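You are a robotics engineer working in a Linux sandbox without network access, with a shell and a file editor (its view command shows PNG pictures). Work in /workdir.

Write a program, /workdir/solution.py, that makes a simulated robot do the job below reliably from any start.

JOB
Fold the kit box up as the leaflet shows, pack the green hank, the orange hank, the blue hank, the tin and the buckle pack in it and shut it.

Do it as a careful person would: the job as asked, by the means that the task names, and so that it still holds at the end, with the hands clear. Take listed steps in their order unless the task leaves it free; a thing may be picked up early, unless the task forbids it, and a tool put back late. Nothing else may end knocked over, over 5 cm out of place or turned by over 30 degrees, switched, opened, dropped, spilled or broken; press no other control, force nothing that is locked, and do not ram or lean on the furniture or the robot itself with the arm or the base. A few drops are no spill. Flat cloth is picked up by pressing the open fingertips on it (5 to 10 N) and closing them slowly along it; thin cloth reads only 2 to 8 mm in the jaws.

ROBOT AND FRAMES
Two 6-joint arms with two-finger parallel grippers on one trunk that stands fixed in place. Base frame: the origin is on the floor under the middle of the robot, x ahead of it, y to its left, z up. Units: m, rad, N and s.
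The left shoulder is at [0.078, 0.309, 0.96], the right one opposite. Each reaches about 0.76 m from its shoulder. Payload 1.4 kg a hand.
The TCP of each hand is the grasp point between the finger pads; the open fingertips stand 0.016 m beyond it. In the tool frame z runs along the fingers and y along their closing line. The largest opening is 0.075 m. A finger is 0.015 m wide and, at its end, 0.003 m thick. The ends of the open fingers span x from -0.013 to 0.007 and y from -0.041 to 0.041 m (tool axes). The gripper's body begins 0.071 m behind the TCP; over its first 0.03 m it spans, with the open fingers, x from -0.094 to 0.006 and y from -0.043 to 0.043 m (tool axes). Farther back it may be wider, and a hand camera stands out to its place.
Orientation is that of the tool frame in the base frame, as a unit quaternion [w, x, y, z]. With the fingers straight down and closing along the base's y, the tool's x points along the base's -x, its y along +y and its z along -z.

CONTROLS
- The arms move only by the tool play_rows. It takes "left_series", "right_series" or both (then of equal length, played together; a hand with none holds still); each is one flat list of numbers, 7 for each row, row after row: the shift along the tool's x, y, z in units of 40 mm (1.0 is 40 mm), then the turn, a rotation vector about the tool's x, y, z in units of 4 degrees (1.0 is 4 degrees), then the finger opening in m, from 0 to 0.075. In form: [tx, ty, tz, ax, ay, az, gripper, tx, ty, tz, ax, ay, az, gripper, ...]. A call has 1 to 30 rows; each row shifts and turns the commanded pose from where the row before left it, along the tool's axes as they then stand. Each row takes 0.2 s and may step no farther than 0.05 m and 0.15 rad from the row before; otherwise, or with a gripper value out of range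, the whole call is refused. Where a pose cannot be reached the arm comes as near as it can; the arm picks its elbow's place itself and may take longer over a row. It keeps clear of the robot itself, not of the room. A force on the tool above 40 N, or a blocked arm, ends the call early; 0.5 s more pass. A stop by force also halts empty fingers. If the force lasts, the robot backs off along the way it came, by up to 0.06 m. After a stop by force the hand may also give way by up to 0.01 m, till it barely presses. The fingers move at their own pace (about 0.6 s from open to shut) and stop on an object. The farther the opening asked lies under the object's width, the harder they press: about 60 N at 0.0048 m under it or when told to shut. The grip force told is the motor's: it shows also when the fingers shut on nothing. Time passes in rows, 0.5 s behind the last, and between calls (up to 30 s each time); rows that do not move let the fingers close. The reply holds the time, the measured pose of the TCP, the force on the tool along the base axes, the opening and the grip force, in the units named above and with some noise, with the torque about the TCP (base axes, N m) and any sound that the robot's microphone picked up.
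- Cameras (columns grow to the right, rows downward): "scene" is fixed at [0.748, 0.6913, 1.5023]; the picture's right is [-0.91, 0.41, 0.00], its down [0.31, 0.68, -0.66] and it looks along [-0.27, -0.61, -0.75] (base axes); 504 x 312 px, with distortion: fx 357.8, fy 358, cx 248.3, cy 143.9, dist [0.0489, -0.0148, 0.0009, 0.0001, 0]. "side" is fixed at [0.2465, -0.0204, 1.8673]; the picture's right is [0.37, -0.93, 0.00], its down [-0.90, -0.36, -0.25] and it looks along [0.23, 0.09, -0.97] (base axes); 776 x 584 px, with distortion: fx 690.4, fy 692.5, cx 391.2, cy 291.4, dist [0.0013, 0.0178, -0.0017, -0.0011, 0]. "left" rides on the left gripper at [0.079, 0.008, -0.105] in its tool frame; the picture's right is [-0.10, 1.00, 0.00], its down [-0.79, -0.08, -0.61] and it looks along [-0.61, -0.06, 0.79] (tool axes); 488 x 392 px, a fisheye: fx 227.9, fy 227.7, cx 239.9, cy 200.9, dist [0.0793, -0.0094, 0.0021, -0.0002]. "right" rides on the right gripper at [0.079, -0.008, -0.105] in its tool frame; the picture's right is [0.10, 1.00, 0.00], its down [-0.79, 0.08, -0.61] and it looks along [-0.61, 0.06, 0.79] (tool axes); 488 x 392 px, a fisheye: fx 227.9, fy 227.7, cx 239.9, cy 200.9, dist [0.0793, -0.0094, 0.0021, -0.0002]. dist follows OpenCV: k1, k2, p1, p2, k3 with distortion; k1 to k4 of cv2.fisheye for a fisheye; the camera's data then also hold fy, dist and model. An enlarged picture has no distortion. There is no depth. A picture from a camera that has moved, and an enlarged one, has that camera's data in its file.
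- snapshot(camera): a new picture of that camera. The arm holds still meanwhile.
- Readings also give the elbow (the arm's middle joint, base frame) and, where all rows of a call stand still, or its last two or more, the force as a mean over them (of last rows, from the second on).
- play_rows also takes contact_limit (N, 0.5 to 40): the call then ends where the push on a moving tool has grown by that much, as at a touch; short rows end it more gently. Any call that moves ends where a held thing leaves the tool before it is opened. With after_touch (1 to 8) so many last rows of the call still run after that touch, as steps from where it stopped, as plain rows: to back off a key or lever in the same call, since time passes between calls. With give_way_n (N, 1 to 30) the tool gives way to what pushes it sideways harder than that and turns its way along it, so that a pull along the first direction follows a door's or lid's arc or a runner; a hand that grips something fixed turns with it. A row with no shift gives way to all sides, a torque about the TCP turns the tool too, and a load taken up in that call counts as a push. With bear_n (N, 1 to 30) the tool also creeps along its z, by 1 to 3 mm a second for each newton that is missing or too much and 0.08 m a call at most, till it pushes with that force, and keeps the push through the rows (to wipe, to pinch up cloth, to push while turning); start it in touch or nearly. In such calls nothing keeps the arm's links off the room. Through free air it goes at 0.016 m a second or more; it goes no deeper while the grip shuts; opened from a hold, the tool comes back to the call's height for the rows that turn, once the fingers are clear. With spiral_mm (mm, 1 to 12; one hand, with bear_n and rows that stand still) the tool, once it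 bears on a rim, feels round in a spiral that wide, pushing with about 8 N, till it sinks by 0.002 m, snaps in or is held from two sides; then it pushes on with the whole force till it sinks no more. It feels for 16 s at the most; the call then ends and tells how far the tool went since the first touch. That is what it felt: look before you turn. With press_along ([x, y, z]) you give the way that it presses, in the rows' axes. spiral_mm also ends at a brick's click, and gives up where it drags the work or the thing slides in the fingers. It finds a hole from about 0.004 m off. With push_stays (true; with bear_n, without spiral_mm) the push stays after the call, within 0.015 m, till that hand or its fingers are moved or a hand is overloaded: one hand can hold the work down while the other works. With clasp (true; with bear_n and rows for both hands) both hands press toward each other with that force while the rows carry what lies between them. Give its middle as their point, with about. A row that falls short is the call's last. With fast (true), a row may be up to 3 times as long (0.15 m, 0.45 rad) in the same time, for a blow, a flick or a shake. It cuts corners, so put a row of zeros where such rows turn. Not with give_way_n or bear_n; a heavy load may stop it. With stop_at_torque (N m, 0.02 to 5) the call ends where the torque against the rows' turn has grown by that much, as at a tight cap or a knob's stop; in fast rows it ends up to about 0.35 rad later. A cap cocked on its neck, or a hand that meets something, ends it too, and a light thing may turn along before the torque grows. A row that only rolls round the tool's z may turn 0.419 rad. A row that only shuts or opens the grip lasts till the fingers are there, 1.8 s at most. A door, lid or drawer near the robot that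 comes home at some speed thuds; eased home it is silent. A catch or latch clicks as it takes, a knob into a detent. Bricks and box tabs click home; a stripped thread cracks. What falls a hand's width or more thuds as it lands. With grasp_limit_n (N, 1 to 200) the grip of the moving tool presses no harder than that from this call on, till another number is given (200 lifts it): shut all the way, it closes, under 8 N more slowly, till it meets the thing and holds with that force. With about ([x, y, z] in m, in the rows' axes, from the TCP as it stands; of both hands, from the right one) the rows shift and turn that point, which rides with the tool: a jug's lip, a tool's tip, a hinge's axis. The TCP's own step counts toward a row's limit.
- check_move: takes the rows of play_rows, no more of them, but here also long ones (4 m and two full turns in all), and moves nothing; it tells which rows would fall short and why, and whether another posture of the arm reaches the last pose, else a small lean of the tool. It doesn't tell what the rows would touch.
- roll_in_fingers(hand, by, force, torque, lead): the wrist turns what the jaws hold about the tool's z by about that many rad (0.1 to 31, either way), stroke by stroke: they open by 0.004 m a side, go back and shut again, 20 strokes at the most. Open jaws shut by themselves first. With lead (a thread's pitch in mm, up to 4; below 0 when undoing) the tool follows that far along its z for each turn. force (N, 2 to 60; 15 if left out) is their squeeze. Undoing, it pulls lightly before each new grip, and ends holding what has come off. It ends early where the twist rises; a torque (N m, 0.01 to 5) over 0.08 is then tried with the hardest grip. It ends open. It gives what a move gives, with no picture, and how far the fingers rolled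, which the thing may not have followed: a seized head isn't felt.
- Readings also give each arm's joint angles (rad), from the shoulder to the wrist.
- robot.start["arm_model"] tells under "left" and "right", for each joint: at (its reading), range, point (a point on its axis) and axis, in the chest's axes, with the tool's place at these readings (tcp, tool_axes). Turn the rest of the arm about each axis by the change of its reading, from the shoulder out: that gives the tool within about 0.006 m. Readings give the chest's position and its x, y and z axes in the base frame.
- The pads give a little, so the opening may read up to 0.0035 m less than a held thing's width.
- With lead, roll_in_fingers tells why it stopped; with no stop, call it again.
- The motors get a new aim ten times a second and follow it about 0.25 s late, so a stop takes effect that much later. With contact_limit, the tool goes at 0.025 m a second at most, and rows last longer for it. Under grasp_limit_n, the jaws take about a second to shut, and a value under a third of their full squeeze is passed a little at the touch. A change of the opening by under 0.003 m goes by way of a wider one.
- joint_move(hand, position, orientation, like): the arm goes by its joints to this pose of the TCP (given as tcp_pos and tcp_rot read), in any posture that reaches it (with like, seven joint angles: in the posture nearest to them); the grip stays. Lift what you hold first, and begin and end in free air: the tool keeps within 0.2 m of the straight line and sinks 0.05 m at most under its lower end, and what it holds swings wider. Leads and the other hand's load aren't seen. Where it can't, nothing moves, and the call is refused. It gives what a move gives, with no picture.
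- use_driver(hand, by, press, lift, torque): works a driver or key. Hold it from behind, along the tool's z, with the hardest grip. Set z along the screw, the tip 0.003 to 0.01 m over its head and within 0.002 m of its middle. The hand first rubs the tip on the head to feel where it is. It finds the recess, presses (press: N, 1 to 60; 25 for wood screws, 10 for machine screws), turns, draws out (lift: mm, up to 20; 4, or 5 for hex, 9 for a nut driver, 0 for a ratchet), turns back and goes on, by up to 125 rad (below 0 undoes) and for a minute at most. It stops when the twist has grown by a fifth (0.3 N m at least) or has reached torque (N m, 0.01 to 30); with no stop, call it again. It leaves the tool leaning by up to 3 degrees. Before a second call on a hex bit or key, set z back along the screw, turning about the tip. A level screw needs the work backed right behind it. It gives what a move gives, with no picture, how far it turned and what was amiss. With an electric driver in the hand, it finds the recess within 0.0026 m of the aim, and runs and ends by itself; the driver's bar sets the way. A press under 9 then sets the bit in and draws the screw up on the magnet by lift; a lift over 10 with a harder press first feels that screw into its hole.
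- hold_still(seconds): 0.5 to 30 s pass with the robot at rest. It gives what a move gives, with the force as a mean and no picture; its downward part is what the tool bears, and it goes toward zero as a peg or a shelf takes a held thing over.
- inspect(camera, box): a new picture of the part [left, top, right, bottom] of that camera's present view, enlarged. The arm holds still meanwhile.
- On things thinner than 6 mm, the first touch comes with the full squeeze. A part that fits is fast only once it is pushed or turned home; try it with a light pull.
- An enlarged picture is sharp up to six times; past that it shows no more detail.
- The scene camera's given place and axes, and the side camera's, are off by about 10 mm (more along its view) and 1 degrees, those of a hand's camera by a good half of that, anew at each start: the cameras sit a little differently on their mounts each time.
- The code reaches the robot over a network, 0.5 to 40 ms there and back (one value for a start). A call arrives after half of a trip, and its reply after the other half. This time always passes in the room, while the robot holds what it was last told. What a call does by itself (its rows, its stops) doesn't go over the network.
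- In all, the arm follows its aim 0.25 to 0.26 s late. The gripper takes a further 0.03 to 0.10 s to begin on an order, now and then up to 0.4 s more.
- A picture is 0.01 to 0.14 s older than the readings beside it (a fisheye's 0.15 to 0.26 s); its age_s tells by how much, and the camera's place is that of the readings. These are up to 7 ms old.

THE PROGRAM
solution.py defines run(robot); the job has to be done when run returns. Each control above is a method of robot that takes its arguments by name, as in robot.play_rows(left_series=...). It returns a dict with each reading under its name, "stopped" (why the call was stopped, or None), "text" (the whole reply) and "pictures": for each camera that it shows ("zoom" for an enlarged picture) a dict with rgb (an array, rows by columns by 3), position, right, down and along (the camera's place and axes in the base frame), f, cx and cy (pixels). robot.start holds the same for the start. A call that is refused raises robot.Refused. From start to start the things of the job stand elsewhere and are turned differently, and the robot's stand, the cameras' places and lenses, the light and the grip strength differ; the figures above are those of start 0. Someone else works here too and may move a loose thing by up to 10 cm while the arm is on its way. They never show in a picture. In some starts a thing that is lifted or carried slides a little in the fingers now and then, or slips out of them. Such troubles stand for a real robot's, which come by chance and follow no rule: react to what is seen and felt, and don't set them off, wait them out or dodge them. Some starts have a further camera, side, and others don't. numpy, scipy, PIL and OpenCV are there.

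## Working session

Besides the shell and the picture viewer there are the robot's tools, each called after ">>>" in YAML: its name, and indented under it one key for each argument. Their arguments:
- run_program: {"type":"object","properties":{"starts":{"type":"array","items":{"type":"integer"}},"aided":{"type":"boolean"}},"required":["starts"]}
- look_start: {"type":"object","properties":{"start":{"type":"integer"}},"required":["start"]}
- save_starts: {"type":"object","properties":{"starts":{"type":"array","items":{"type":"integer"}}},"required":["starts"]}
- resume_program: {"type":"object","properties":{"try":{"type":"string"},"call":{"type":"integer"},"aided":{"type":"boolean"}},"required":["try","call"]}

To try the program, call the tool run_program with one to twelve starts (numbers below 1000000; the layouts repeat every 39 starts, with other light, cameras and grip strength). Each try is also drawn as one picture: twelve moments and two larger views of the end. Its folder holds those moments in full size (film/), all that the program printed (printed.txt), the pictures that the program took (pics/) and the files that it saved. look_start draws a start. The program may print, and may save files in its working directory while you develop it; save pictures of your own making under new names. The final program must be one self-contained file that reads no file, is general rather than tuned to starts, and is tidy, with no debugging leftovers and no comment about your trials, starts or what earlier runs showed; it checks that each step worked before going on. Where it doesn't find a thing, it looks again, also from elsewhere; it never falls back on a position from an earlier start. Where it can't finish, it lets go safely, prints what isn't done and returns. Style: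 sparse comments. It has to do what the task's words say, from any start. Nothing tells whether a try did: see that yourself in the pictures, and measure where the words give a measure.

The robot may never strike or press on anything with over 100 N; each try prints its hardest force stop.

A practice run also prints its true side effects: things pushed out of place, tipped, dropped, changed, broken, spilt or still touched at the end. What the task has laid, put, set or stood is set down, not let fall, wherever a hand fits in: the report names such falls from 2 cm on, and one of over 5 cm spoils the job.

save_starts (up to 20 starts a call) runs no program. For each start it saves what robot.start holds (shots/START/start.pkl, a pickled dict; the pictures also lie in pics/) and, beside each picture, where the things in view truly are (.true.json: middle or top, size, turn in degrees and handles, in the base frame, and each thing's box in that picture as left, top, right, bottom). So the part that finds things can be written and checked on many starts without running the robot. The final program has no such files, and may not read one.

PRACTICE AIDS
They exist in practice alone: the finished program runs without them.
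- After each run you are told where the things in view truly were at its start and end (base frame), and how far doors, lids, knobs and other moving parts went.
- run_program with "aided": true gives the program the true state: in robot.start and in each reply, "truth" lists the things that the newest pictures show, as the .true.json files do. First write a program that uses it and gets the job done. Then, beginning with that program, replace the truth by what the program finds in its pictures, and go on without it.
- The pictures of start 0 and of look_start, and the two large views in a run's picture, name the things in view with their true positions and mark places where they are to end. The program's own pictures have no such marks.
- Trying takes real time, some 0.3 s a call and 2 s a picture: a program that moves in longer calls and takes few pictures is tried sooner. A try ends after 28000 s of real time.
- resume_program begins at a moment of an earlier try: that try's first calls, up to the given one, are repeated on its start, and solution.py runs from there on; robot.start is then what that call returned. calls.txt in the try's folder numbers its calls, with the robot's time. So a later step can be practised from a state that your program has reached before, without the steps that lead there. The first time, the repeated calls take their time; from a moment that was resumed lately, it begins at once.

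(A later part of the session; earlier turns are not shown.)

>>> run_program:
  starts: [1037,1041,1042,1043]

```text
start 1037: the program ran to its end; ended at 726 s after 525 calls; force stops 0; side effects: blue hank was let fall 2 cm into its place; picture: runs/106_start1037/film.png
truly, at the start (base frame, m): kit box middle [0.397, -0.071, 0.741], turned -26.0 degrees; green hank middle [0.329, -0.434, 0.75], turned 127.0 degrees; kit box inside top [0.397, -0.07, 0.743], turned -26.0 degrees; orange hank middle [0.567, -0.283, 0.75], turned 9.0 degrees; blue hank middle [0.264, 0.249, 0.75], turned 22.0 degrees; tin middle [0.402, -0.346, 0.749], turned 166.0 degrees; buckle pack middle [0.359, 0.414, 0.749], turned 114.0 degrees; kit box left back ear middle [0.328, 0.081, 0.741], turned to 0.0 degrees (shut 90.0, open 0.0); kit box left side middle [0.281, -0.016, 0.741], turned to 0.0 degrees (shut 90.0, open 0.0); kit box left lid wing middle [0.384, 0.173, 0.741], turned to 0.0 degrees (shut 90.0, open 0.0); kit box back wall middle [0.444, 0.026, 0.741], turned to -0.0 degrees (shut 90.0, open 0.0); kit box left front ear middle [0.235, -0.113, 0.741], turned to -0.0 degrees (shut 90.0, open 0.0); kit box wall top middle [0.337, -0.196, 0.741], turned to -0.0 degrees (shut 90.0, open 0.0); kit box inner wall middle [0.324, -0.222, 0.741], turned to -0.0 degrees (shut 90.0, open 0.0); kit box front wall middle [0.35, -0.169, 0.741], turned to -0.0 degrees (shut 90.0, open 0.0); kit box lid middle [0.488, 0.119, 0.741], turned to 0.0 degrees (shut 90.0, open 0.0)
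truly, at the end (base frame, m): kit box middle [0.42, -0.062, 0.741], turned -11.0 degrees; green hank middle [0.353, -0.043, 0.753], turned -104.0 degrees; kit box inside top [0.42, -0.06, 0.743], turned -11.0 degrees; orange hank middle [0.392, -0.051, 0.753], turned 78.0 degrees; blue hank middle [0.422, -0.063, 0.753], turned 72.0 degrees; tin middle [0.465, -0.091, 0.752], turned -145.0 degrees; buckle pack middle [0.482, -0.04, 0.752], turned -11.0 degrees; kit box wall top middle [0.405, -0.139, 0.795], turned to 86.7 degrees (shut 90.0, open 0.0); kit box front wall middle [0.405, -0.142, 0.768], turned to 89.5 degrees (shut 90.0, open 0.0); kit box inner wall middle [0.406, -0.135, 0.769], turned to 92.5 degrees (shut 90.0, open 0.0); kit box left front ear middle [0.334, -0.125, 0.768], turned to 89.6 degrees (shut 90.0, open 0.0); kit box lid flap middle [0.407, -0.13, 0.766], turned to 85.1 degrees (shut 90.0, open 0.0); cord end fuser plug middle [0.28, 0.553, 0.83], turned 180.0 degrees; kit box right front ear middle [0.476, -0.152, 0.767], turned to 89.6 degrees (shut 90.0, open 0.0); kit box lid middle [0.421, -0.055, 0.791], turned to 94.7 degrees (shut 90.0, open 0.0); kit box left side middle [0.32, -0.043, 0.768], turned to 89.7 degrees (shut 90.0, open 0.0)
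truly, parts that move: kit box left back ear turns from 90 (shut) to 0 (open) degrees: 0 at the start, -66.4 to 172 on the way, 89.6 at the end; kit box left side turns from 90 (shut) to 0 (open) degrees: 0 at the start, 0 to 157.9 on the way, 89.7 at the end; kit box left lid wing turns from 90 (shut) to 0 (open) degrees: 0 at the start, 0 to 172 on the way, 91.3 at the end; kit box back wall turns from 90 (shut) to 0 (open) degrees: -0 at the start, -2.5 to 90.6 on the way, 87.8 at the end; kit box left front ear turns from 90 (shut) to 0 (open) degrees: -0 at the start, -68.2 to 172 on the way, 89.6 at the end; kit box wall top turns from 90 (shut) to 0 (open) degrees: -0 at the start, -0 to 88.3 on the way, 86.7 at the end; kit box inner wall turns from 90 (shut) to 0 (open) degrees: -0 at the start, -0 to 123.1 on the way, 92.5 at the end; kit box front wall turns from 90 (shut) to 0 (open) degrees: -0 at the start, -2.1 to 90.6 on the way, 89.5 at the end
The box is folded, packed and shut.

start 1041: the program ran to its end; ended at 717 s after 536 calls; force stops 1, the hardest at 40 N; side effects: none; picture: runs/106_start1041/film.png
truly, at the start (base frame, m): kit box middle [0.458, 0.003, 0.741], turned 13.0 degrees; green hank middle [0.351, -0.283, 0.75], turned -86.0 degrees; kit box inside top [0.457, 0.005, 0.743], turned 13.0 degrees; orange hank middle [0.529, -0.334, 0.75], turned 61.0 degrees; blue hank middle [0.378, 0.403, 0.75], turned -10.0 degrees; tin middle [0.643, -0.269, 0.749], turned 69.0 degrees; buckle pack middle [0.524, 0.357, 0.749], turned 37.0 degrees; kit box left lid wing middle [0.294, 0.185, 0.741], turned to 0.0 degrees (shut 90.0, open 0.0); kit box left back ear middle [0.309, 0.079, 0.741], turned to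 0.0 degrees (shut 90.0, open 0.0); kit box lid middle [0.409, 0.209, 0.741], turned to 0.0 degrees (shut 90.0, open 0.0); kit box back wall middle [0.433, 0.109, 0.741], turned to -0.0 degrees (shut 90.0, open 0.0); kit box lid flap middle [0.387, 0.305, 0.741], turned to 0.0 degrees (shut 90.0, open 0.0); kit box left side middle [0.333, -0.026, 0.741], turned to 0.0 degrees (shut 90.0, open 0.0); kit box right lid wing middle [0.523, 0.239, 0.741], turned to 0.0 degrees (shut 90.0, open 0.0); kit box right back ear middle [0.558, 0.137, 0.741], turned to 0.0 degrees (shut 90.0, open 0.0); kit box left front ear middle [0.358, -0.131, 0.741], turned to -0.0 degrees (shut 90.0, open 0.0)
truly, at the end (base frame, m): kit box middle [0.413, -0.02, 0.741], turned -3.0 degrees; green hank middle [0.34, -0.014, 0.753], turned 89.0 degrees; kit box inside top [0.413, -0.019, 0.743], turned -3.0 degrees; orange hank middle [0.379, -0.015, 0.753], turned 91.0 degrees; blue hank middle [0.411, -0.018, 0.753], turned -85.0 degrees; tin middle [0.463, -0.052, 0.752], turned 154.0 degrees; buckle pack middle [0.466, 0.01, 0.752], turned -88.0 degrees; cord end fuser plug middle [0.33, 0.553, 0.83], turned 180.0 degrees; kit box wall top middle [0.409, -0.099, 0.795], turned to 87.2 degrees (shut 90.0, open 0.0); kit box left front ear middle [0.336, -0.094, 0.768], turned to 89.6 degrees (shut 90.0, open 0.0); kit box front wall middle [0.408, -0.102, 0.768], turned to 89.5 degrees (shut 90.0, open 0.0); kit box inner wall middle [0.409, -0.095, 0.769], turned to 92.1 degrees (shut 90.0, open 0.0); kit box lid flap middle [0.409, -0.091, 0.766], turned to 85.1 degrees (shut 90.0, open 0.0); kit box right front ear middle [0.481, -0.103, 0.768], turned to 89.6 degrees (shut 90.0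, open 0.0); kit box left back ear middle [0.346, 0.062, 0.768], turned to 89.7 degrees (shut 90.0, open 0.0); kit box back wall middle [0.418, 0.062, 0.768], turned to 87.8 degrees (shut 90.0, open 0.0)
truly, parts that move: kit box left lid wing turns from 90 (shut) to 0 (open) degrees: 0 at the start, 0 to 172 on the way, 90.8 at the end; kit box left back ear turns from 90 (shut) to 0 (open) degrees: 0 at the start, -73.1 to 172 on the way, 89.7 at the end; kit box lid turns from 90 (shut) to 0 (open) degrees: 0 at the start, -14.3 to 94.7 on the way, 94.7 at the end; kit box back wall turns from 90 (shut) to 0 (open) degrees: -0 at the start, -1.3 to 90.6 on the way, 87.8 at the end; kit box lid flap turns from 90 (shut) to 0 (open) degrees: 0 at the start, 0 to 119.2 on the way, 85.1 at the end; kit box left side turns from 90 (shut) to 0 (open) degrees: 0 at the start, 0 to 159.3 on the way, 89.2 at the end; kit box right lid wing turns from 90 (shut) to 0 (open) degrees: 0 at the start, 0 to 172 on the way, 94.9 at the end; kit box right back ear turns from 90 (shut) to 0 (open) degrees: 0 at the start, -33.4 to 172 on the way, 89.6 at the end
The box is folded, packed and shut.

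start 1042: the program ran to its end; ended at 731 s after 520 calls; force stops 0; side effects: none; picture: runs/106_start1042/film.png
truly, at the start (base frame, m): kit box middle [0.461, -0.102, 0.741], turned 17.0 degrees; green hank middle [0.397, -0.511, 0.75], turned 172.0 degrees; kit box inside top [0.461, -0.1, 0.743], turned 17.0 degrees; orange hank middle [0.57, -0.403, 0.75], turned 75.0 degrees; blue hank middle [0.503, 0.351, 0.75], turned -170.0 degrees; tin middle [0.368, -0.402, 0.749], turned 52.0 degrees; buckle pack middle [0.541, 0.252, 0.749], turned -48.0 degrees; cord end fuser plug middle [0.38, 0.503, 0.83], turned 180.0 degrees; kit box left front ear middle [0.372, -0.243, 0.741], turned to -0.0 degrees (shut 90.0, open 0.0); charging pad plug middle [0.1, 0.503, 0.83], turned 180.0 degrees; kit box inner wall middle [0.512, -0.262, 0.741], turned to -0.0 degrees (shut 90.0, open 0.0); kit box wall top middle [0.503, -0.234, 0.741], turned to -0.0 degrees (shut 90.0, open 0.0); kit box front wall middle [0.494, -0.205, 0.741], turned to -0.0 degrees (shut 90.0, open 0.0); kit box left side middle [0.339, -0.141, 0.741], turned to 0.0 degrees (shut 90.0, open 0.0); cord end fuser cord middle [0.379, 0.591, 0.76]; kit box lid flap middle [0.368, 0.193, 0.741], turned to 0.0 degrees (shut 90.0, open 0.0)
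truly, at the end (base frame, m): kit box middle [0.423, -0.097, 0.741], turned 0.0 degrees; green hank middle [0.357, -0.096, 0.753], turned -90.0 degrees; kit box inside top [0.423, -0.095, 0.743], turned 0.0 degrees; orange hank middle [0.389, -0.095, 0.753], turned 96.0 degrees; blue hank middle [0.425, -0.092, 0.753], turned 81.0 degrees; tin middle [0.476, -0.117, 0.752], turned 141.0 degrees; buckle pack middle [0.484, -0.062, 0.752], turned -2.0 degrees; cord end fuser plug middle [0.38, 0.503, 0.83], turned 180.0 degrees; kit box wall top middle [0.423, -0.175, 0.795], turned to 85.6 degrees (shut 90.0, open 0.0); kit box left front ear middle [0.35, -0.175, 0.768], turned to 89.6 degrees (shut 90.0, open 0.0); kit box front wall middle [0.423, -0.179, 0.768], turned to 89.5 degrees (shut 90.0, open 0.0); kit box inner wall middle [0.423, -0.172, 0.769], turned to 93.6 degrees (shut 90.0, open 0.0); kit box lid flap middle [0.423, -0.167, 0.766], turned to 85.1 degrees (shut 90.0, open 0.0); kit box right front ear middle [0.495, -0.176, 0.768], turned to 89.6 degrees (shut 90.0, open 0.0); kit box left side middle [0.322, -0.096, 0.768], turned to 89.7 degrees (shut 90.0, open 0.0); kit box lid middle [0.423, -0.09, 0.791], turned to 94.7 degrees (shut 90.0, open 0.0)
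truly, parts that move: kit box left front ear turns from 90 (shut) to 0 (open) degrees: -0 at the start, -22.1 to 172 on the way, 89.6 at the end; kit box inner wall turns from 90 (shut) to 0 (open) degrees: -0 at the start, -0.3 to 123.1 on the way, 93.6 at the end; kit box wall top turns from 90 (shut) to 0 (open) degrees: -0 at the start, -0 to 87.1 on the way, 85.6 at the end; kit box front wall turns from 90 (shut) to 0 (open) degrees: -0 at the start, -2.2 to 90.6 on the way, 89.5 at the end; kit box left side turns from 90 (shut) to 0 (open) degrees: 0 at the start, 0 to 145.9 on the way, 89.7 at the end; kit box lid flap turns from 90 (shut) to 0 (open) degrees: 0 at the start, 0 to 120.7 on the way, 85.1 at the end; kit box lid turns from 90 (shut) to 0 (open) degrees: -0 at the start, -6.3 to 94.7 on the way, 94.7 at the end; kit box right lid wing turns from 90 (shut) to 0 (open) degrees: 0 at the start, 0 to 172 on the way, 95.1 at the end
The box is folded, packed and shut.

start 1043: the program ran to its end; ended at 739 s after 531 calls; force stops 0; side effects: none; picture: runs/106_start1043/film.png
truly, at the start (base frame, m): kit box middle [0.449, 0.023, 0.741], turned 6.0 degrees; green hank middle [0.424, -0.261, 0.75], turned -37.0 degrees; kit box inside top [0.449, 0.024, 0.743], turned 6.0 degrees; orange hank middle [0.417, -0.386, 0.75], turned -12.0 degrees; blue hank middle [0.683, 0.364, 0.75], turned -7.0 degrees; tin middle [0.513, -0.34, 0.749], turned 92.0 degrees; buckle pack middle [0.444, 0.483, 0.749], turned 131.0 degrees; cord end fuser plug middle [0.38, 0.653, 0.83], turned 180.0 degrees; kit box left front ear middle [0.333, -0.098, 0.741], turned to -0.0 degrees (shut 90.0, open 0.0); kit box left side middle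 [0.321, 0.009, 0.741], turned to 0.0 degrees (shut 90.0, open 0.0); kit box front wall middle [0.46, -0.085, 0.741], turned to -0.0 degrees (shut 90.0, open 0.0); kit box wall top middle [0.463, -0.115, 0.741], turned to -0.0 degrees (shut 90.0, open 0.0); kit box inner wall middle [0.466, -0.144, 0.741], turned to -0.0 degrees (shut 90.0, open 0.0); kit box lid flap middle [0.416, 0.331, 0.741], turned to 0.0 degrees (shut 90.0, open 0.0); cord end fuser cord middle [0.379, 0.741, 0.76]; charging pad plug middle [0.1, 0.653, 0.83], turned 180.0 degrees
truly, at the end (base frame, m): kit box middle [0.415, -0.013, 0.741], turned 3.0 degrees; green hank middle [0.347, -0.014, 0.753], turned 91.0 degrees; kit box inside top [0.415, -0.011, 0.743], turned 3.0 degrees; orange hank middle [0.384, -0.017, 0.753], turned 96.0 degrees; blue hank middle [0.416, 0.003, 0.753], turned -94.0 degrees; tin middle [0.469, -0.036, 0.752], turned -175.0 degrees; buckle pack middle [0.464, 0.022, 0.752], turned 92.0 degrees; kit box wall top middle [0.419, -0.091, 0.795], turned to 87.5 degrees (shut 90.0, open 0.0); kit box left front ear middle [0.347, -0.095, 0.768], turned to 89.6 degrees (shut 90.0, open 0.0); kit box front wall middle [0.42, -0.095, 0.768], turned to 89.5 degrees (shut 90.0, open 0.0); kit box inner wall middle [0.419, -0.088, 0.769], turned to 91.7 degrees (shut 90.0, open 0.0); kit box lid flap middle [0.419, -0.083, 0.766], turned to 85.0 degrees (shut 90.0, open 0.0); kit box left back ear middle [0.339, 0.061, 0.768], turned to 89.6 degrees (shut 90.0, open 0.0); kit box back wall middle [0.411, 0.069, 0.768], turned to 87.8 degrees (shut 90.0, open 0.0); kit box right front ear middle [0.492, -0.088, 0.768], turned to 89.6 degrees (shut 90.0, open 0.0); kit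 box right back ear middle [0.483, 0.069, 0.768], turned to 89.5 degrees (shut 90.0, open 0.0)
truly, parts that move: kit box left front ear turns from 90 (shut) to 0 (open) degrees: -0 at the start, -43 to 172 on the way, 89.6 at the end; kit box left side turns from 90 (shut) to 0 (open) degrees: 0 at the start, 0 to 150.7 on the way, 89.1 at the end; kit box front wall turns from 90 (shut) to 0 (open) degrees: -0 at the start, -2.4 to 90.6 on the way, 89.5 at the end; kit box wall top turns from 90 (shut) to 0 (open) degrees: -0 at the start, -0 to 88.7 on the way, 87.5 at the end; kit box inner wall turns from 90 (shut) to 0 (open) degrees: -0 at the start, -1.4 to 123 on the way, 91.7 at the end; kit box lid flap turns from 90 (shut) to 0 (open) degrees: 0 at the start, 0 to 114.6 on the way, 85 at the end; kit box left lid wing turns from 90 (shut) to 0 (open) degrees: 0 at the start, 0 to 172 on the way, 90.4 at the end; kit box lid turns from 90 (shut) to 0 (open) degrees: 0 at the start, -5.6 to 94.7 on the way, 94.7 at the end
The box is folded, packed and shut.
```

View /workdir/runs/106_start1037/film.png

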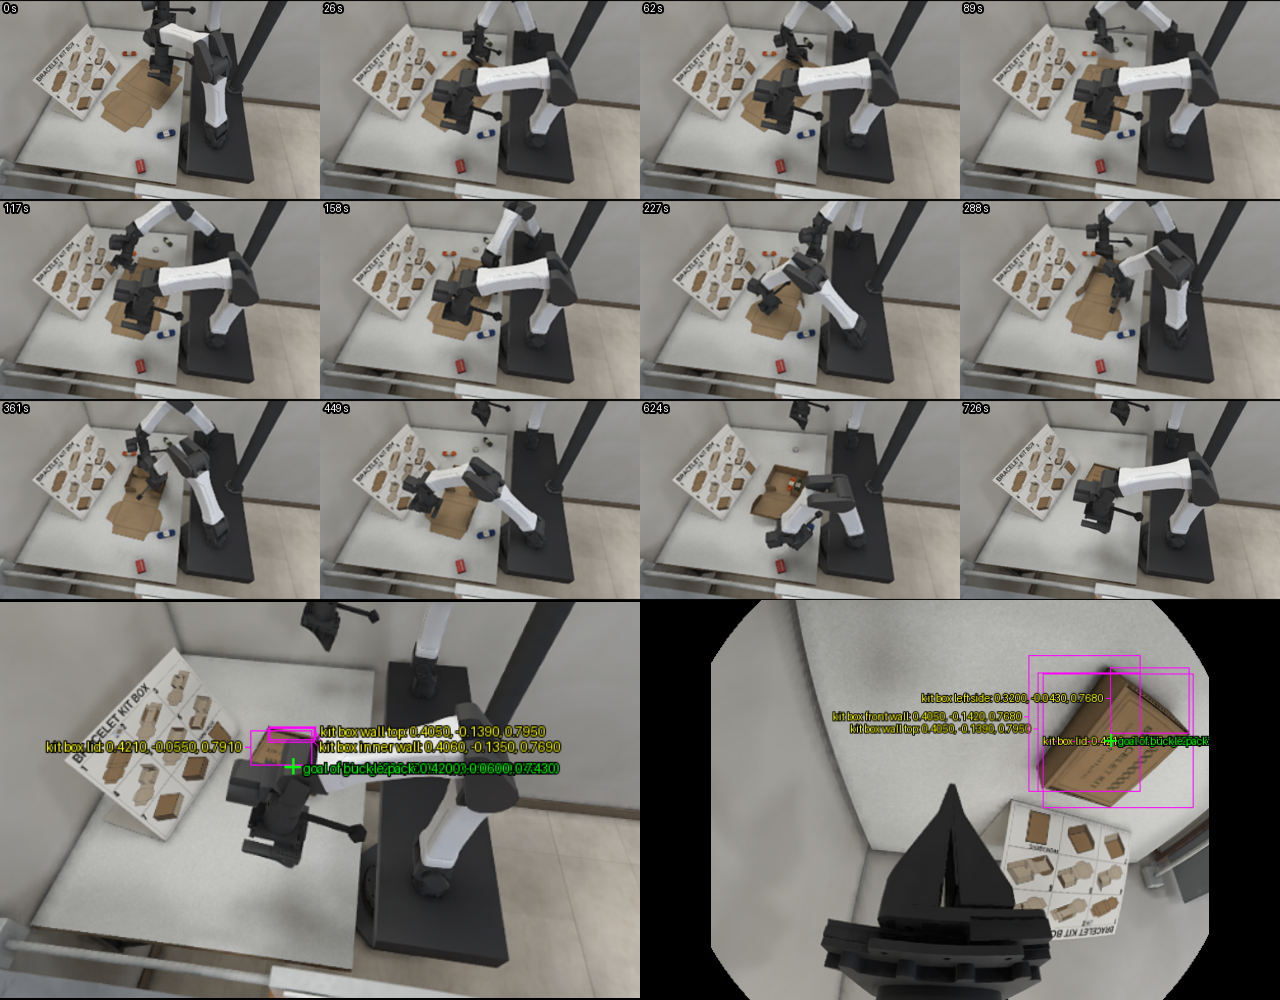

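```bash
cd /workdir && cp solution.py /tmp/solution_106.py && sed -n 1,330p src/g_job.py
```

```text
# Views of the table for the left hand, mirrored for the right: place, turn inward, pitch and roll.
SURVEY = [((0.33, 0.32, 0.98), 0, 0, 0), ((0.41, 0.28, 1.0), 10, 38, 0), ((0.38, 0.2, 0.98), 40, 8, 0)]
SECOND_SURVEY = [((0.27, 0.3, 0.93), -20, 0, 0), ((0.44, 0.3, 0.96), -15, 22, 0), ((0.36, 0.16, 1.0), 10, 20, 0)]
CLOSE_VIEWS = [((0.46, 0.17, 0.86), 0, 28, 17), ((0.42, 0.16, 0.84), 75, 6, -17)]
# Where the things go in the box (mm), their length along its y.
SLOTS = {"tin": [(56, -30)], "buckle pack": [(53, 34)]}
LEAST_HELD = 0.012
TIN_LAST = sorted(THINGS, key=lambda name: name == "tin")
HANK_SLOTS = [(-62, 4), (-25, 4), (12, 4)]


def lump(name, place, floor=0.0):
    return turn(EZ, place.yaw), np.r_[place.xy, TABLE + floor + THINGS[name][2] / 2], THINGS[name] / 2


class Job(Folder):
    def __init__(self, robot):
        super().__init__(robot)
        self.leaflet, self.home, self.barred, self.tight = [], None, [], False
        self.things, self.packed, self.stocked = {}, {}, False
        self.moves_left = dict.fromkeys(THINGS, 3)

    def tour(self, stations, shift=np.zeros(3)):
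        """Pictures from both hands at these stations."""
        views = []
        for place, yaw, pitch, roll in stations:
            goals = {h: Key(np.array(place) * [1, s, 1] + shift,
                            turn(EZ, -s * yaw) @ expm(rad([s * roll, -pitch, 0])) @ DOWN, OPEN)
                     for h, s in zip(HANDS, (1, -1))}
            with suppress(Trouble):
                self.go(goals)
            views += [self.view(h) for h in HANDS]
        return views

    def cameras(self, views):
        return [self.world.camera(view)[0] for view in views]

    def locate_box(self, views, yaws):
        """Finds the box anywhere on the table; tells whether the pictures bear it out."""
        world, results = self.world, []
        places = find_card(self.cameras(views), world.angles(), yaws)
        turned = [place for place in places if abs(wrap(rad(place.yaw - places[0].yaw))) > 2]
        start = world.x, world.P
        for place in places[:1] + turned[:1]:
            world.x, world.P = start[0].copy(), start[1].copy()
            world.put([*place.xy, rad(place.yaw)], 0.02, 4)
            results.append((np.mean([world.fit(view) for view in views]), world.x, world.P))
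        matched, *state = max(results, key=lambda result: result[0])
        world.x, world.P = state if matched > 0.55 else start
        self.seen(views[-1], matched)
        return matched > 0.55

    def survey(self):
        views = []
        for stations in (SURVEY, SECOND_SURVEY):
            new = self.tour(stations)
            for view in new:
                self.world.see_fingertips(view)
            views += new
            if self.locate_box(views, range(0, 360, 4)):
                break
        else:
            raise Trouble("the box was not found")
        cameras = self.cameras(views)
        self.world.table = find_table(cameras, self.world.places())
        foot = find_leaflet(cameras, self.world.table, self.world.places())
        self.leaflet = [board(foot)] if foot.score > 0.25 else []
        (_, right), (_, left) = self.world.table
        self.furniture = self.leaflet + [(np.eye(3), np.array([0.5, y, 0]), np.array([1, 0.5, height])) for y, height in
                                         ((right - 0.5, 2), (left + 0.51, TABLE + 0.15), (left + 0.58, TABLE + 0.3))]
        if not all([self.spot(name, cameras) for name in TIN_LAST]):
            cameras += self.cameras(self.tour(SECOND_SURVEY))
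            for name in TIN_LAST:
                self.spot(name, cameras)
        self.home = self.best_place()
        log("table", self.world.table.ravel(), "leaflet", foot.xy, foot.yaw, "home", self.home, [(n[:4], round(float(p.score), 2), *p.xy.round(3).tolist()) for n, p in self.things.items()])

    def floor(self, xy):
        """The height of the card, if any, that a thing at this place lies on."""
        places = {name: place for name, place in self.world.places().items() if name in ("base", "back wall", "lid")}
        return max(0, 1 - cast(places, np.r_[xy, TABLE + 1], np.r_[xy, TABLE][None])[1][0])

    def spot(self, name, cameras, near=None, floors=(0,)):
        """Looks for a thing near a place or all over the table, and notes where it lies."""
        bounds = self.world.table + [(0, 0.02), (0, -0.02)] if near is None else near[:2] + np.array([[-0.15], [0.15]])
        others = [block for other_name, block in self.loose.items() if other_name != name]
        places = [(find_thing(cameras, name, bounds, self.leaflet, others, floor), floor) for floor in floors]
        place = max((place._replace(score=place.score - 10 * max(0, abs(self.floor(place.xy) - floor) - 0.01))
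                     for place, floor in places), key=lambda place: place.score)
        log("spot", name, round(float(place.score), 2), place.xy, place.yaw)
        expected = near is not None and norm(place.xy - near[:2]) < 0.015
        if place.score < (0.7 if name == "tin" else 0.45) - 0.12 * expected:
            return False
        if name in self.things:
            place = place._replace(yaw=place.yaw + 180 * round((self.things[name].yaw - place.yaw) / 180))
        self.things[name], self.loose[name] = place, lump(name, place, self.floor(place.xy))
        return True

    def outlines(self, places):
        """Points round the card as it stands now, with the box at each of these places."""
        outline = np.vstack([RINGS[name] @ R.T + t for name, (R, t) in fold(self.world.angles()).items()])
        return np.array([outline @ expm(EZ * yaw).T + (x, y, TABLE) for x, y, yaw in places])

    def passing(self, goal):
        """Whether each loose thing is in the way as the box slides to this place, and its gap at the end."""
        near = each_gap(self.loose.values(), self.outlines(np.linspace(self.world.place(), goal, 7)), 0)[:, 1:]
        return near.min(0) < np.minimum(0.005, near[0] - 0.002), near[-1]

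    def best_place(self):
        """Where the box is best worked on: in reach of both arms, on the table and clear of the rest."""
        now = self.world.place()
        straight = np.pi * round(now[2] / np.pi)
        inset, margin = (0.08, 0.012) if self.tight else (0.112, 0.03)

        def awkward(place):
            miss = (place - [0.41, -0.04 * np.cos(straight), straight]) / [0.03, 0.05, rad(10)]
            tried = sum((abs(place - barred) < (0.014, 0.05, rad(8))).all() for barred in self.barred)
            inward = max(0, self.world.table[0, 0] + inset - place[0]) / 0.002
            return miss @ miss + inward + max(0, place[0] - 0.415) / 0.008 + 5 * tried

        best = np.inf, now
        grid = itertools.product(np.arange(0.33, 0.465, 0.005), np.arange(-0.12, 0.125, 0.02), rad(np.arange(-12, 13, 3)))
        for place in sorted(np.array(list(grid)) + [0, 0, straight], key=awkward):
            if awkward(place) > best[0]:
                break
            cost = awkward(place) + max(0, margin - gaps(self.leaflet, self.outlines([place]), 0)[0]) / 0.001
            if cost < best[0]:
                for name, hit, gap in zip(self.loose, *self.passing(place)):
                    cost += (3 if self.moves_left[name] else 12) if hit else max(0, 0.035 - gap) / 0.025
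                best = min(best, (cost, place), key=lambda entry: entry[0])
        return best[1]

    def handles(self):
        """The ways to pinch a standing wall, each with its cost."""
        def side(name, y, flip, lean):
            (R, t), s = self.world.places()[name], np.sign(PANELS[name].pivot[0])
            tool = self.world.frame()[0] @ turn(EX, lean) @ axes(-EZ, flip * EX)
            return fingertip(R @ mm([s * 133, y, 1.5]) + t, tool, 0.04)

        def inner(x, flip, lean, slope):
            return self.lift_keys(x, flip, lean, slope)[1]._replace(width=np.interp(slope, (52, 64), (0.066, OPEN)))

        found = [(abs(y) / 100 + abs(lean) / 40, partial(side, name, y, flip, lean))
                 for name in SIDES if self.angle(name) > 65
                 for y in (0, -35, 35) for flip in (1, -1) for lean in (0, -20, 20)]
        if self.angle("front wall") < 15 and self.bent() > 21:
            found += [(0.5 + abs(x) / 100 + abs(lean) / 40 + slope / 100, partial(inner, x, flip, lean, slope))
                      for x in (0, -45, 45) for flip in (1, -1) for lean in (0, -15, 15, -28, 28) for slope in (52, 64)]
        return found

    def slide_keys(self, handle, goal):
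        (R, t), grip, keys = self.world.frame(), handle(), []
        for place in np.linspace(self.world.place(), goal, 4):
            B, b = self.world.frame(place)
            keys.append(Key(B @ R.T @ (grip.p - t) + b, B @ R.T @ grip.R, 0.0))
        last = keys[-1]._replace(width=grip.width)
        return [backed(grip, 0.055), grip, *keys, last, backed(last, 0.055)]

    def slide(self):
        """Pinches a standing wall and slides the box by it to its working place."""
        now = self.world.place()
        plans = [Plan(cost + 4 * (1 - share), hand, partial(self.slide_keys, handle, now + share * (self.home - now)))
                 for cost, handle in self.handles() for hand in HANDS for share in (1, 0.5)]
        plan = self.choose(plans, self.obstacles(), "a wall to move the box by")
        hand = plan.hand
        log("slide", hand, plan.cost, plan.keys.args[0].args, plan.keys.args[1])
        self.go({hand: plan.keys()[0], other(hand): self.parked(other(hand))})
        self.check(hand)
        keys, t = plan.keys(), self.world.frame()[1]
        with self.touching(hand):
            self.move(hand, keys[1:3], 0.08, rest=4, grasp_limit_n=40)
            if self.opening(hand) > 0.001:
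                p, A = self.pose(hand)
                self.move(hand, keys[3:6], 0.08, 0.3, rest=1)
                self.settle(hand, 0.004)
                self.trace("slid", hand)
                q, B = self.pose(hand)
                spin = logm(B @ A.T)[2]
                self.world.put([*(q + expm(EZ * spin) @ (t - p))[:2], self.world.place()[2] + spin], 0.008, 3)
                self.move(hand, [keys[6], *keys[6:]], 0.1, rest=2)
            else:
                self.shunned += self.chosen
                self.move(hand, [keys[1], keys[1], keys[0]], 0.1, rest=2)
        for name in (*FRONT[1:], *SIDES):
            self.world.unsettle(name, 4 if self.angle(name) > 3 else 0)
        self.look(hand)
        self.trace("placed", hand)

    def off_place(self):
        """How far the box is from its working place; 1 is near enough."""
        return (abs(self.world.place() - self.home) / (0.009, 0.025, rad(4))).max()

    def make_way(self):
        """Sets aside what the box would push along; where there is no room for that, the box goes elsewhere."""
        while names := [name for name, hit in zip(self.loose, self.passing(self.home)[0]) if hit and self.moves_left[name]]:
            self.moves_left[names[0]] -= 1
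            self.set_aside(names[0])
            if not self.moves_left[names[0]]:
                self.home = self.best_place()

    def centre(self, slack):
        if self.off_place() > slack * (1 + 2 * (self.angle("lid") > 20)) and self.handles():
            self.lift_hands()
            self.make_way()
            for _ in range(3):
                self.slide()
                if self.off_place() <= 1:
                    break

    def lift_hands(self):
        for hand in HANDS:
            if self.push[hand].any():
                self.let_go(hand)

    def leave(self):
        self.free_hands()
        with suppress(Trouble):
            self.go({hand: self.parked(hand) for hand in HANDS})

    def recover(self):
        """Frees both hands and finds the box anew."""
        self.free_hands()
        self.laden.clear()
        for name, angle in self.world.angles().items():
            self.world.unsettle(name, 8 if angle > 5 else 2)
        yaws = deg(self.world.place()[2]) + np.arange(-60, 61, 4)
        if not any(self.locate_box(self.tour(stations), yaws) for stations in (SURVEY[::2], SECOND_SURVEY)):
            raise Lost("the box was not found again")

    def move_home(self):
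        """Chooses another working place."""
        if self.off_place() <= 1:
            self.tight = not self.tight
            self.barred.append(self.world.place())
        self.home = self.best_place()

    def achieve(self, what, done, act, tries, slack=2.5):
        """Repeats a step until the box shows that it is done."""
        self.shunned, self.barred, self.chosen, bars = [], [], [], 0
        while tries > 0 and not done():
            before, last, self.chosen = self.world.x[BOX + 3:].copy(), self.chosen, []
            tries -= 1
            try:
                self.centre(slack)
                act()
            except Moved:
                self.shunned += last * bool((self.world.x[BOX + 3:] - before).min() < -rad(15))
                continue
            except Barred as why:
                log("TROUBLE", what, why)
                self.shunned += self.chosen * 2
                tries, bars = tries + 0.7, bars + 1
                if bars % 5 == 0:
                    self.move_home()
                    slack = 1
            except OutOfReach as why:
                log("TROUBLE", what, why)
                self.move_home()
                slack = 1
            except Trouble as why:
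                log("TROUBLE", what, why)
                self.recover()
            if (self.world.x[BOX + 3:] - before).max() < rad(8):
                self.shunned += self.chosen
        if not done():
            raise Trouble(f"could not {what}")

    def calibrate(self):
        x, y, yaw = self.world.place()
        for view in self.tour(CLOSE_VIEWS, np.array([min(0, x - 0.41), y + 0.07 * np.cos(yaw), 0])):
            self.world.see_fingertips(view)
            self.world.fit(view)

    def raise_wall(self, name, enough, goal):
        """Lifts a flat wall until it can be pushed, and folds it so far over that it springs back to its place."""
        folds = []

        def act():
            if self.angle(name) < 20:
                return self.lift_edge(name)
            last = folds[-1] + np.clip((enough + 3 - self.angle(name)) / 0.6, 3, 14) if folds else goal
            felt = self.overfold(name, min(last, goal + 4 if name in SIDES else 176),
                                 10 if name in WINGS and not folds else 25, name in SIDES)
            folds.append(max(felt, goal - 4) if name in SIDES else last)

        self.achieve(f"raise the {name}", lambda: self.angle(name) > enough - 2 * max(0, len(folds) - 1), act, 18, 1.7)
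        self.trace("KEEP " + name, None)

    def fold_ear(self, name):
        side = PANELS[name].parent

        def act():
            if self.angle(side) < 20:
                self.lift_edge(side)
            elif self.sags(side):
                self.overfold(side, 151, 25, True)
            elif self.angle(name) < 18:
                self.twist_ear(name)
            else:
                self.sweep_ear(name)

        self.achieve(f"fold the {name} in", lambda: self.angle(name) > 86, act, 12)
        self.trace("KEEP " + name, None)

    def bend_inner_wall(self):
        strokes = []

        def act():
            if len(strokes) > 3:
                self.centre(2.5)
            strokes.append("inner wall" if self.bent() > 6 else "wall top")
            self.lift_edge(strokes[-1])

        self.calibrate()
        self.achieve("bend the inner wall", lambda: self.bent() > 33 - len(strokes), act, 12, np.inf)
        self.trace("KEEP bent", None)

    def raise_sides(self):
        for name in SIDES[::-1 if np.cos(self.home[2]) > 0 else 1]:
            self.raise_wall(name, 85, 151)

    def fold_ears(self):
        for name in EARS:
            self.fold_ear(name)
        self.world.fix(EARS[2:], 96)

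    def close_front(self):
        nudged, rebend = set(), itertools.cycle((False, True))
```

```bash
cd /workdir && sed -n 330,590p src/g_job.py
```

```text
        nudged, rebend = set(), itertools.cycle((False, True))

        def act():
            # An ear of a side that leans out stands in the way of the inner wall.
            leaning = [name for name in SIDES if self.angle(name) < 85 and name not in nudged]
            if leaning:
                self.overfold(leaning[0], 100, 3)
                nudged.add(leaning[0])
            elif self.angle("front wall") < 24:
                self.lift_front()
                self.trace("KEEP lifted", None)
            else:
                self.roll_front(next(rebend) and self.bent() > 70)
                nudged.clear()

        self.clicked = False
        self.achieve("close the front wall", lambda: self.clicked and self.angle("front wall") > 80, act, 12)
        self.world.fix((*FRONT, *SIDES, *EARS[:2]), 89.5)
        self.trace("KEEP tray", None)

    def fold_lid(self):
        jams = []

        def risen():
            return self.angle("back wall") + self.angle("lid") > 13 and (len(jams) > 2 or not any(jams[-1:]))

        def act():
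            # An ear that has come out again jams the back wall.
            ear = min(EARS[2:], key=self.angle)
            if self.angle(ear) < 82:
                return self.sweep_ear(ear)
            hand, flat = self.raise_lid()
            jams.append(not flat)
            if not risen():
                self.go({hand: self.overlook(hand, 80, 140), other(hand): self.parked(other(hand))})
                for ear in EARS[2:]:
                    self.world.fixed.discard(ear)
                    self.measure(hand, ear, 30, 116)

        for name in WINGS:
            self.raise_wall(name, 89, 168)
        self.raise_wall("flap", 47, 94)
        self.achieve("raise the lid", risen, act, 9, 1.7)
        self.world.fix(EARS[2:], 96)
        self.trace("KEEP raised", None)

    def grip_key(self, name, point, yaw, flip, pitch, shift, skew=0, roll=0):
        """The open fingers down to the floor on both sides of a thing that lies at this point."""
        R = turn(EZ, yaw + skew) @ turn(EX, roll) @ turn(EY, pitch) @ axes(-EZ, flip * EY)
        width = min(OPEN, THINGS[name][1] + 0.026 + abs(skew) / 3000)
        return fingertip(point + turn(EZ, yaw) @ [shift, 0, 0.002 + width / 2 * abs(np.sin(rad(roll)))], R, width)

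    def pick_keys(self, name, spin, *style):
        place = self.things[name]
        grip = self.grip_key(name, np.r_[place.xy, TABLE + self.floor(place.xy)], place.yaw + spin, *style)
        return [raised(backed(grip, 0.06), 0.06), grip, backed(grip, 0.06), raised(backed(grip, 0.02), 0.04)]

    def put_keys(self, name, slot, spin, *style):
        grip = self.grip_key(name, self.at(*slot, 2), deg(self.world.place()[2]) + spin, *style)
        grip = grip._replace(width=THINGS[name][1] + 0.011)
        return [raised(grip, 0.09), grip]

    def pick_plans(self, name):
        tin, hank = name == "tin", "hank" in name
        for style in itertools.product(range(0, 180, 30) if tin else (0,), (1, -1), (0, -15, 15, -28, 28, -38, 38, -45, 45),
                                       (0, -0.018, 0.018) if hank else (0,), (0,) if tin else (0, -15, 15, -30, 30),
                                       (0, -8, 8, -15, 15)):
            pitch, shift, skew, roll = style[2:]
            cost = abs(pitch) / 30 + abs(shift) / 0.02 + (skew / 20) ** 2 + (roll / 11) ** 2
            yield from (Plan(cost, hand, partial(self.pick_keys, name, *style)) for hand in HANDS)

    def best_put(self, name, slots, hand, flip, pitch, shift):
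        """The best way to set down a thing that is held so; the hand may stand a little straighter than it did."""
        hank = "hank" in name
        puts = [Plan(i / 10 + abs(np.cos(rad(spin))) + abs(turned) / 12 + eased / (8 if hank else 16), hand,
                     partial(self.put_keys, name, slot, spin + turned, flip, pitch - np.sign(pitch) * eased, shift))
                for i, slot in enumerate(slots) for spin in range(90, 450, 180 if hank else 90)
                for turned in ((0, -8, 8) if hank else (0, -20, 20)) for eased in (0, 12, 24)[:3 - hank] if eased <= abs(pitch)]
        return next(self.ranked(puts, self.blocks("base", *SIDES, *EARS)), (None,))[0]

    def carry_plans(self, name, slots):
        """The best way to pick a thing up that lets the same hand set it down in one of these slots."""
        places, best, best_put = self.world.places(), (np.inf, None, None), cache(partial(self.best_put, name, slots))
        others = [block for other_name, block in self.loose.items() if other_name != name]
        walls = others + slabs({n: place for n, place in places.items() if n not in ("base", "back wall", "lid")})
        for pick, _ in self.ranked(self.pick_plans(name), [TABLE_TOP, *others, *slabs(places)]):
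            if pick.cost > best[0]:
                break
            grip, put = pick.keys()[1], best_put(pick.hand, *pick.keys.args[2:5])
            fingers = hand_spheres(grip.width)[-FINGERS:]
            crowding = max(0, 0.006 - gaps(walls, (grip.p + fingers[:, :3] @ grip.R.T)[None], fingers[:, 3])[0])
            if put:
                best = min(best, (pick.cost + put.cost + crowding / 0.004, pick, put), key=lambda entry: entry[0])
        if best[1] is None:
            del self.things[name]
            raise OutOfReach(f"no way to reach the {name}")
        put = self.adopt(best[2])
        self.chosen.pop()
        return self.adopt(best[1]), put

    def search(self, name):
        views = []
        for stations in (SURVEY, SECOND_SURVEY):
            views += self.tour(stations)
            self.look(views[-1]["hand"], views[-1])
            if self.spot(name, self.cameras(views), None, (0, 0.025, 0.05)):
                return
        self.forget(name)
        raise Trouble(f"the {name} was not found")

    def forget(self, name):
        self.things.pop(name, None)
        self.loose.pop(name, None)

    def in_tray(self, name):
        """Whether a thing lies within the tray's walls."""
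        (R, t), (B, middle, half) = self.world.frame(), self.loose[name]
        reach = half[:2] if name == "tin" else abs((R.T @ B)[:2, :2]) @ half[:2]
        log("in tray", name, (R.T @ (middle - t) * 1000).round(), reach * 1000)
        return (abs((R.T @ (middle - t))[:2] - mm([0, 2])) + reach < mm([106, 82])).all()

    def set_down(self, hand, key):
        held = key._replace(width=0.0)
        self.move(hand, [raised(held, 0.04)], 0.1, rest=1)
        self.settle(hand, 0.003)
        self.move(hand, landing(held, 3), 0.08, rest=2)
        self.trace("down", hand)
        self.move(hand, [key, key, key, raised(key, 0.03), raised(key, 0.11)], 0.1, rest=2)
        self.laden.discard(hand)

    def pick_up(self, name, pick):
        """Looks at a thing from above, grips and lifts it; gives the key of the grip."""
        hand, before = pick.hand, self.things[name]
        goals = {hand: pick.keys()[0], other(hand): self.parked(other(hand))}
        self.go(goals)
        if not self.spot(name, self.cameras([self.view(hand)]), before.xy, {0, round(self.floor(before.xy), 2)}):
            self.search(name)
            self.go(goals)
        if norm(self.things[name].xy - before.xy) > 0.02 or abs(self.things[name].yaw - before.yaw) > 20:
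            raise Moved(f"the {name} has moved")
        _, grip, above, lifted = pick.keys()
        self.move(hand, [above, backed(grip, 0.028)], rest=1)
        self.settle(hand, 0.003)
        self.move(hand, landing(grip, 1.5), 0.08, rest=1)
        self.move(hand, [grip._replace(width=0.0)], rest=6, grasp_limit_n=22)
        for _ in range(5):
            if self.reply[hand + "_grip_force"] < 13:
                self.wait(0.5)
        self.trace("grip", hand)
        if not LEAST_HELD < self.opening(hand) < THINGS[name][1] + 0.01:
            self.move(hand, [grip, grip, grip, above], rest=2)
            raise Moved(f"the {name} was missed")
        self.forget(name)
        self.laden.add(hand)
        self.move(hand, [lifted._replace(width=0.0)], 0.1)
        self.still_held(hand, name)
        return grip

    def still_held(self, hand, name):
        if self.opening(hand) < LEAST_HELD:
            self.laden.discard(hand)
            raise Moved(f"the {name} has slipped out")

    def fetch(self, name, slots):
        """Takes a thing to one of these slots, or back to where it lay if that fails; gives its slot and turn."""
        if name not in self.things:
            self.search(name)
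        pick, put = self.carry_plans(name, slots)
        hand = pick.hand
        log("pack", name, hand, round(pick.cost, 2), pick.keys.args[1:], round(put.cost, 2), put.keys.args[1:])
        grip = self.pick_up(name, pick)
        try:
            self.go({hand: put.keys()[0]._replace(width=0.0)}, 1)
            self.check(hand)
        except Trouble:
            if self.opening(hand) > LEAST_HELD:
                self.go({hand: raised(grip, 0.06)._replace(width=0.0)}, 1)
                self.set_down(hand, grip)
            raise
        self.trace("carried", hand)
        self.still_held(hand, name)
        self.set_down(hand, put.keys()[1])
        self.world.loosen(0.004, 1.5)
        return put.keys.args[1:3]

    def set_aside(self, name):
        """Takes a thing out of the box's way, to a free place on the table."""
        (R, t), (low, high) = self.world.frame(), self.world.table
        shifts = np.array(list(itertools.product(np.arange(-0.2, 0.21, 0.02), repeat=2)))
        spots = np.c_[self.loose[name][1][:2] + shifts, np.full(len(shifts), TABLE)]
        card = self.outlines(np.linspace(self.world.place(), self.home, 5)).reshape(-1, 3)
        others = [block for other_name, block in self.loose.items() if other_name != name]
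        room = np.min([cdist(spots, card).min(1) - 0.02, gaps(others + self.leaflet, spots[:, None], 0),
                       (spots[:, :2] - low).min(1) - 0.015, (high - spots[:, :2]).min(1) - 0.015], 0)
        room[cast(self.world.places(), t + EZ, spots)[0] >= 0] = 0
        costs = norm(shifts, axis=1) / 0.1 + np.maximum(0, 0.09 - room) / 0.008 + np.maximum(0, spots[:, 0] - 0.55) / 0.03
        slots = [tuple(((spots[i] - t) @ R)[:2] * 1000) for i in costs.argsort()[:8] if room[i] > 0.045]
        if slots:
            slot, spin = self.fetch(name, slots)
            self.things[name] = Place(1, self.at(*slot, 0)[:2], deg(self.world.place()[2]) + spin)
            self.loose[name] = lump(name, self.things[name])

    def take_stock(self):
        """Looks into the tray; a thing that does not show there is sought on the table before it counts as covered."""
        views, missing = [], set(THINGS)
        for hand in sorted(HANDS, key=lambda hand: norm(self.pose(hand)[0] - self.at(0, 0, 0))):
            self.go({hand: self.overlook(hand, 0, 160), other(hand): self.parked(other(hand))})
            views.append(self.look(hand))
            missing -= {name for name in TIN_LAST if self.spot(name, self.cameras(views), self.at(0, 0, 0), (CARD,))
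                        and self.in_tray(name)}
            if not missing:
                break
        for name in missing:
            with suppress(Trouble):
                self.search(name)
        for name in THINGS:
            if name in missing and name in self.loose and not self.in_tray(name):
                del self.packed[name]
            else:
                self.forget(name)
        self.stocked = len(self.packed) == len(THINGS)

    def pack(self):
        tries = dict.fromkeys(THINGS, 0)

        def act():
            missing = [name for name in THINGS if name not in self.packed]
            if not missing:
                return self.take_stock()
            name = min(missing, key=lambda name: tries[name] // 5)
            tries[name] += 1
            slots = [slot for slot in SLOTS.get(name, HANK_SLOTS) if slot not in self.packed.values()]
            self.packed[name] = self.fetch(name, slots)[0]
            self.trace("KEEP " + name, None)

        self.lift_hands()
        self.achieve("pack the things", lambda: self.stocked, act, 30, 3)
        self.trace("KEEP packed", None)

    def shut(self):
        self.achieve("shut the lid", lambda: self.angle("back wall") + self.angle("lid") > 171, self.shut_lid, 5, 1.7)


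def run(robot):
    job = Job(robot)
    steps = [("find the box", job.survey), ("bend the inner wall", job.bend_inner_wall),
             ("raise the sides", job.raise_sides), ("fold the ears in", job.fold_ears),
             ("close the front wall", job.close_front), ("fold the wings and the flap", job.fold_lid),
             ("pack the things", job.pack), ("shut the lid", job.shut)]
    for i, (_, step) in enumerate(steps):
        try:
            step()
        except Exception as why:
            print(f"Not done: {', '.join(what for what, _ in steps[i:])} ({why}).")
            break
    else:
        print("The box is folded, packed and shut.")
    job.leave()
```

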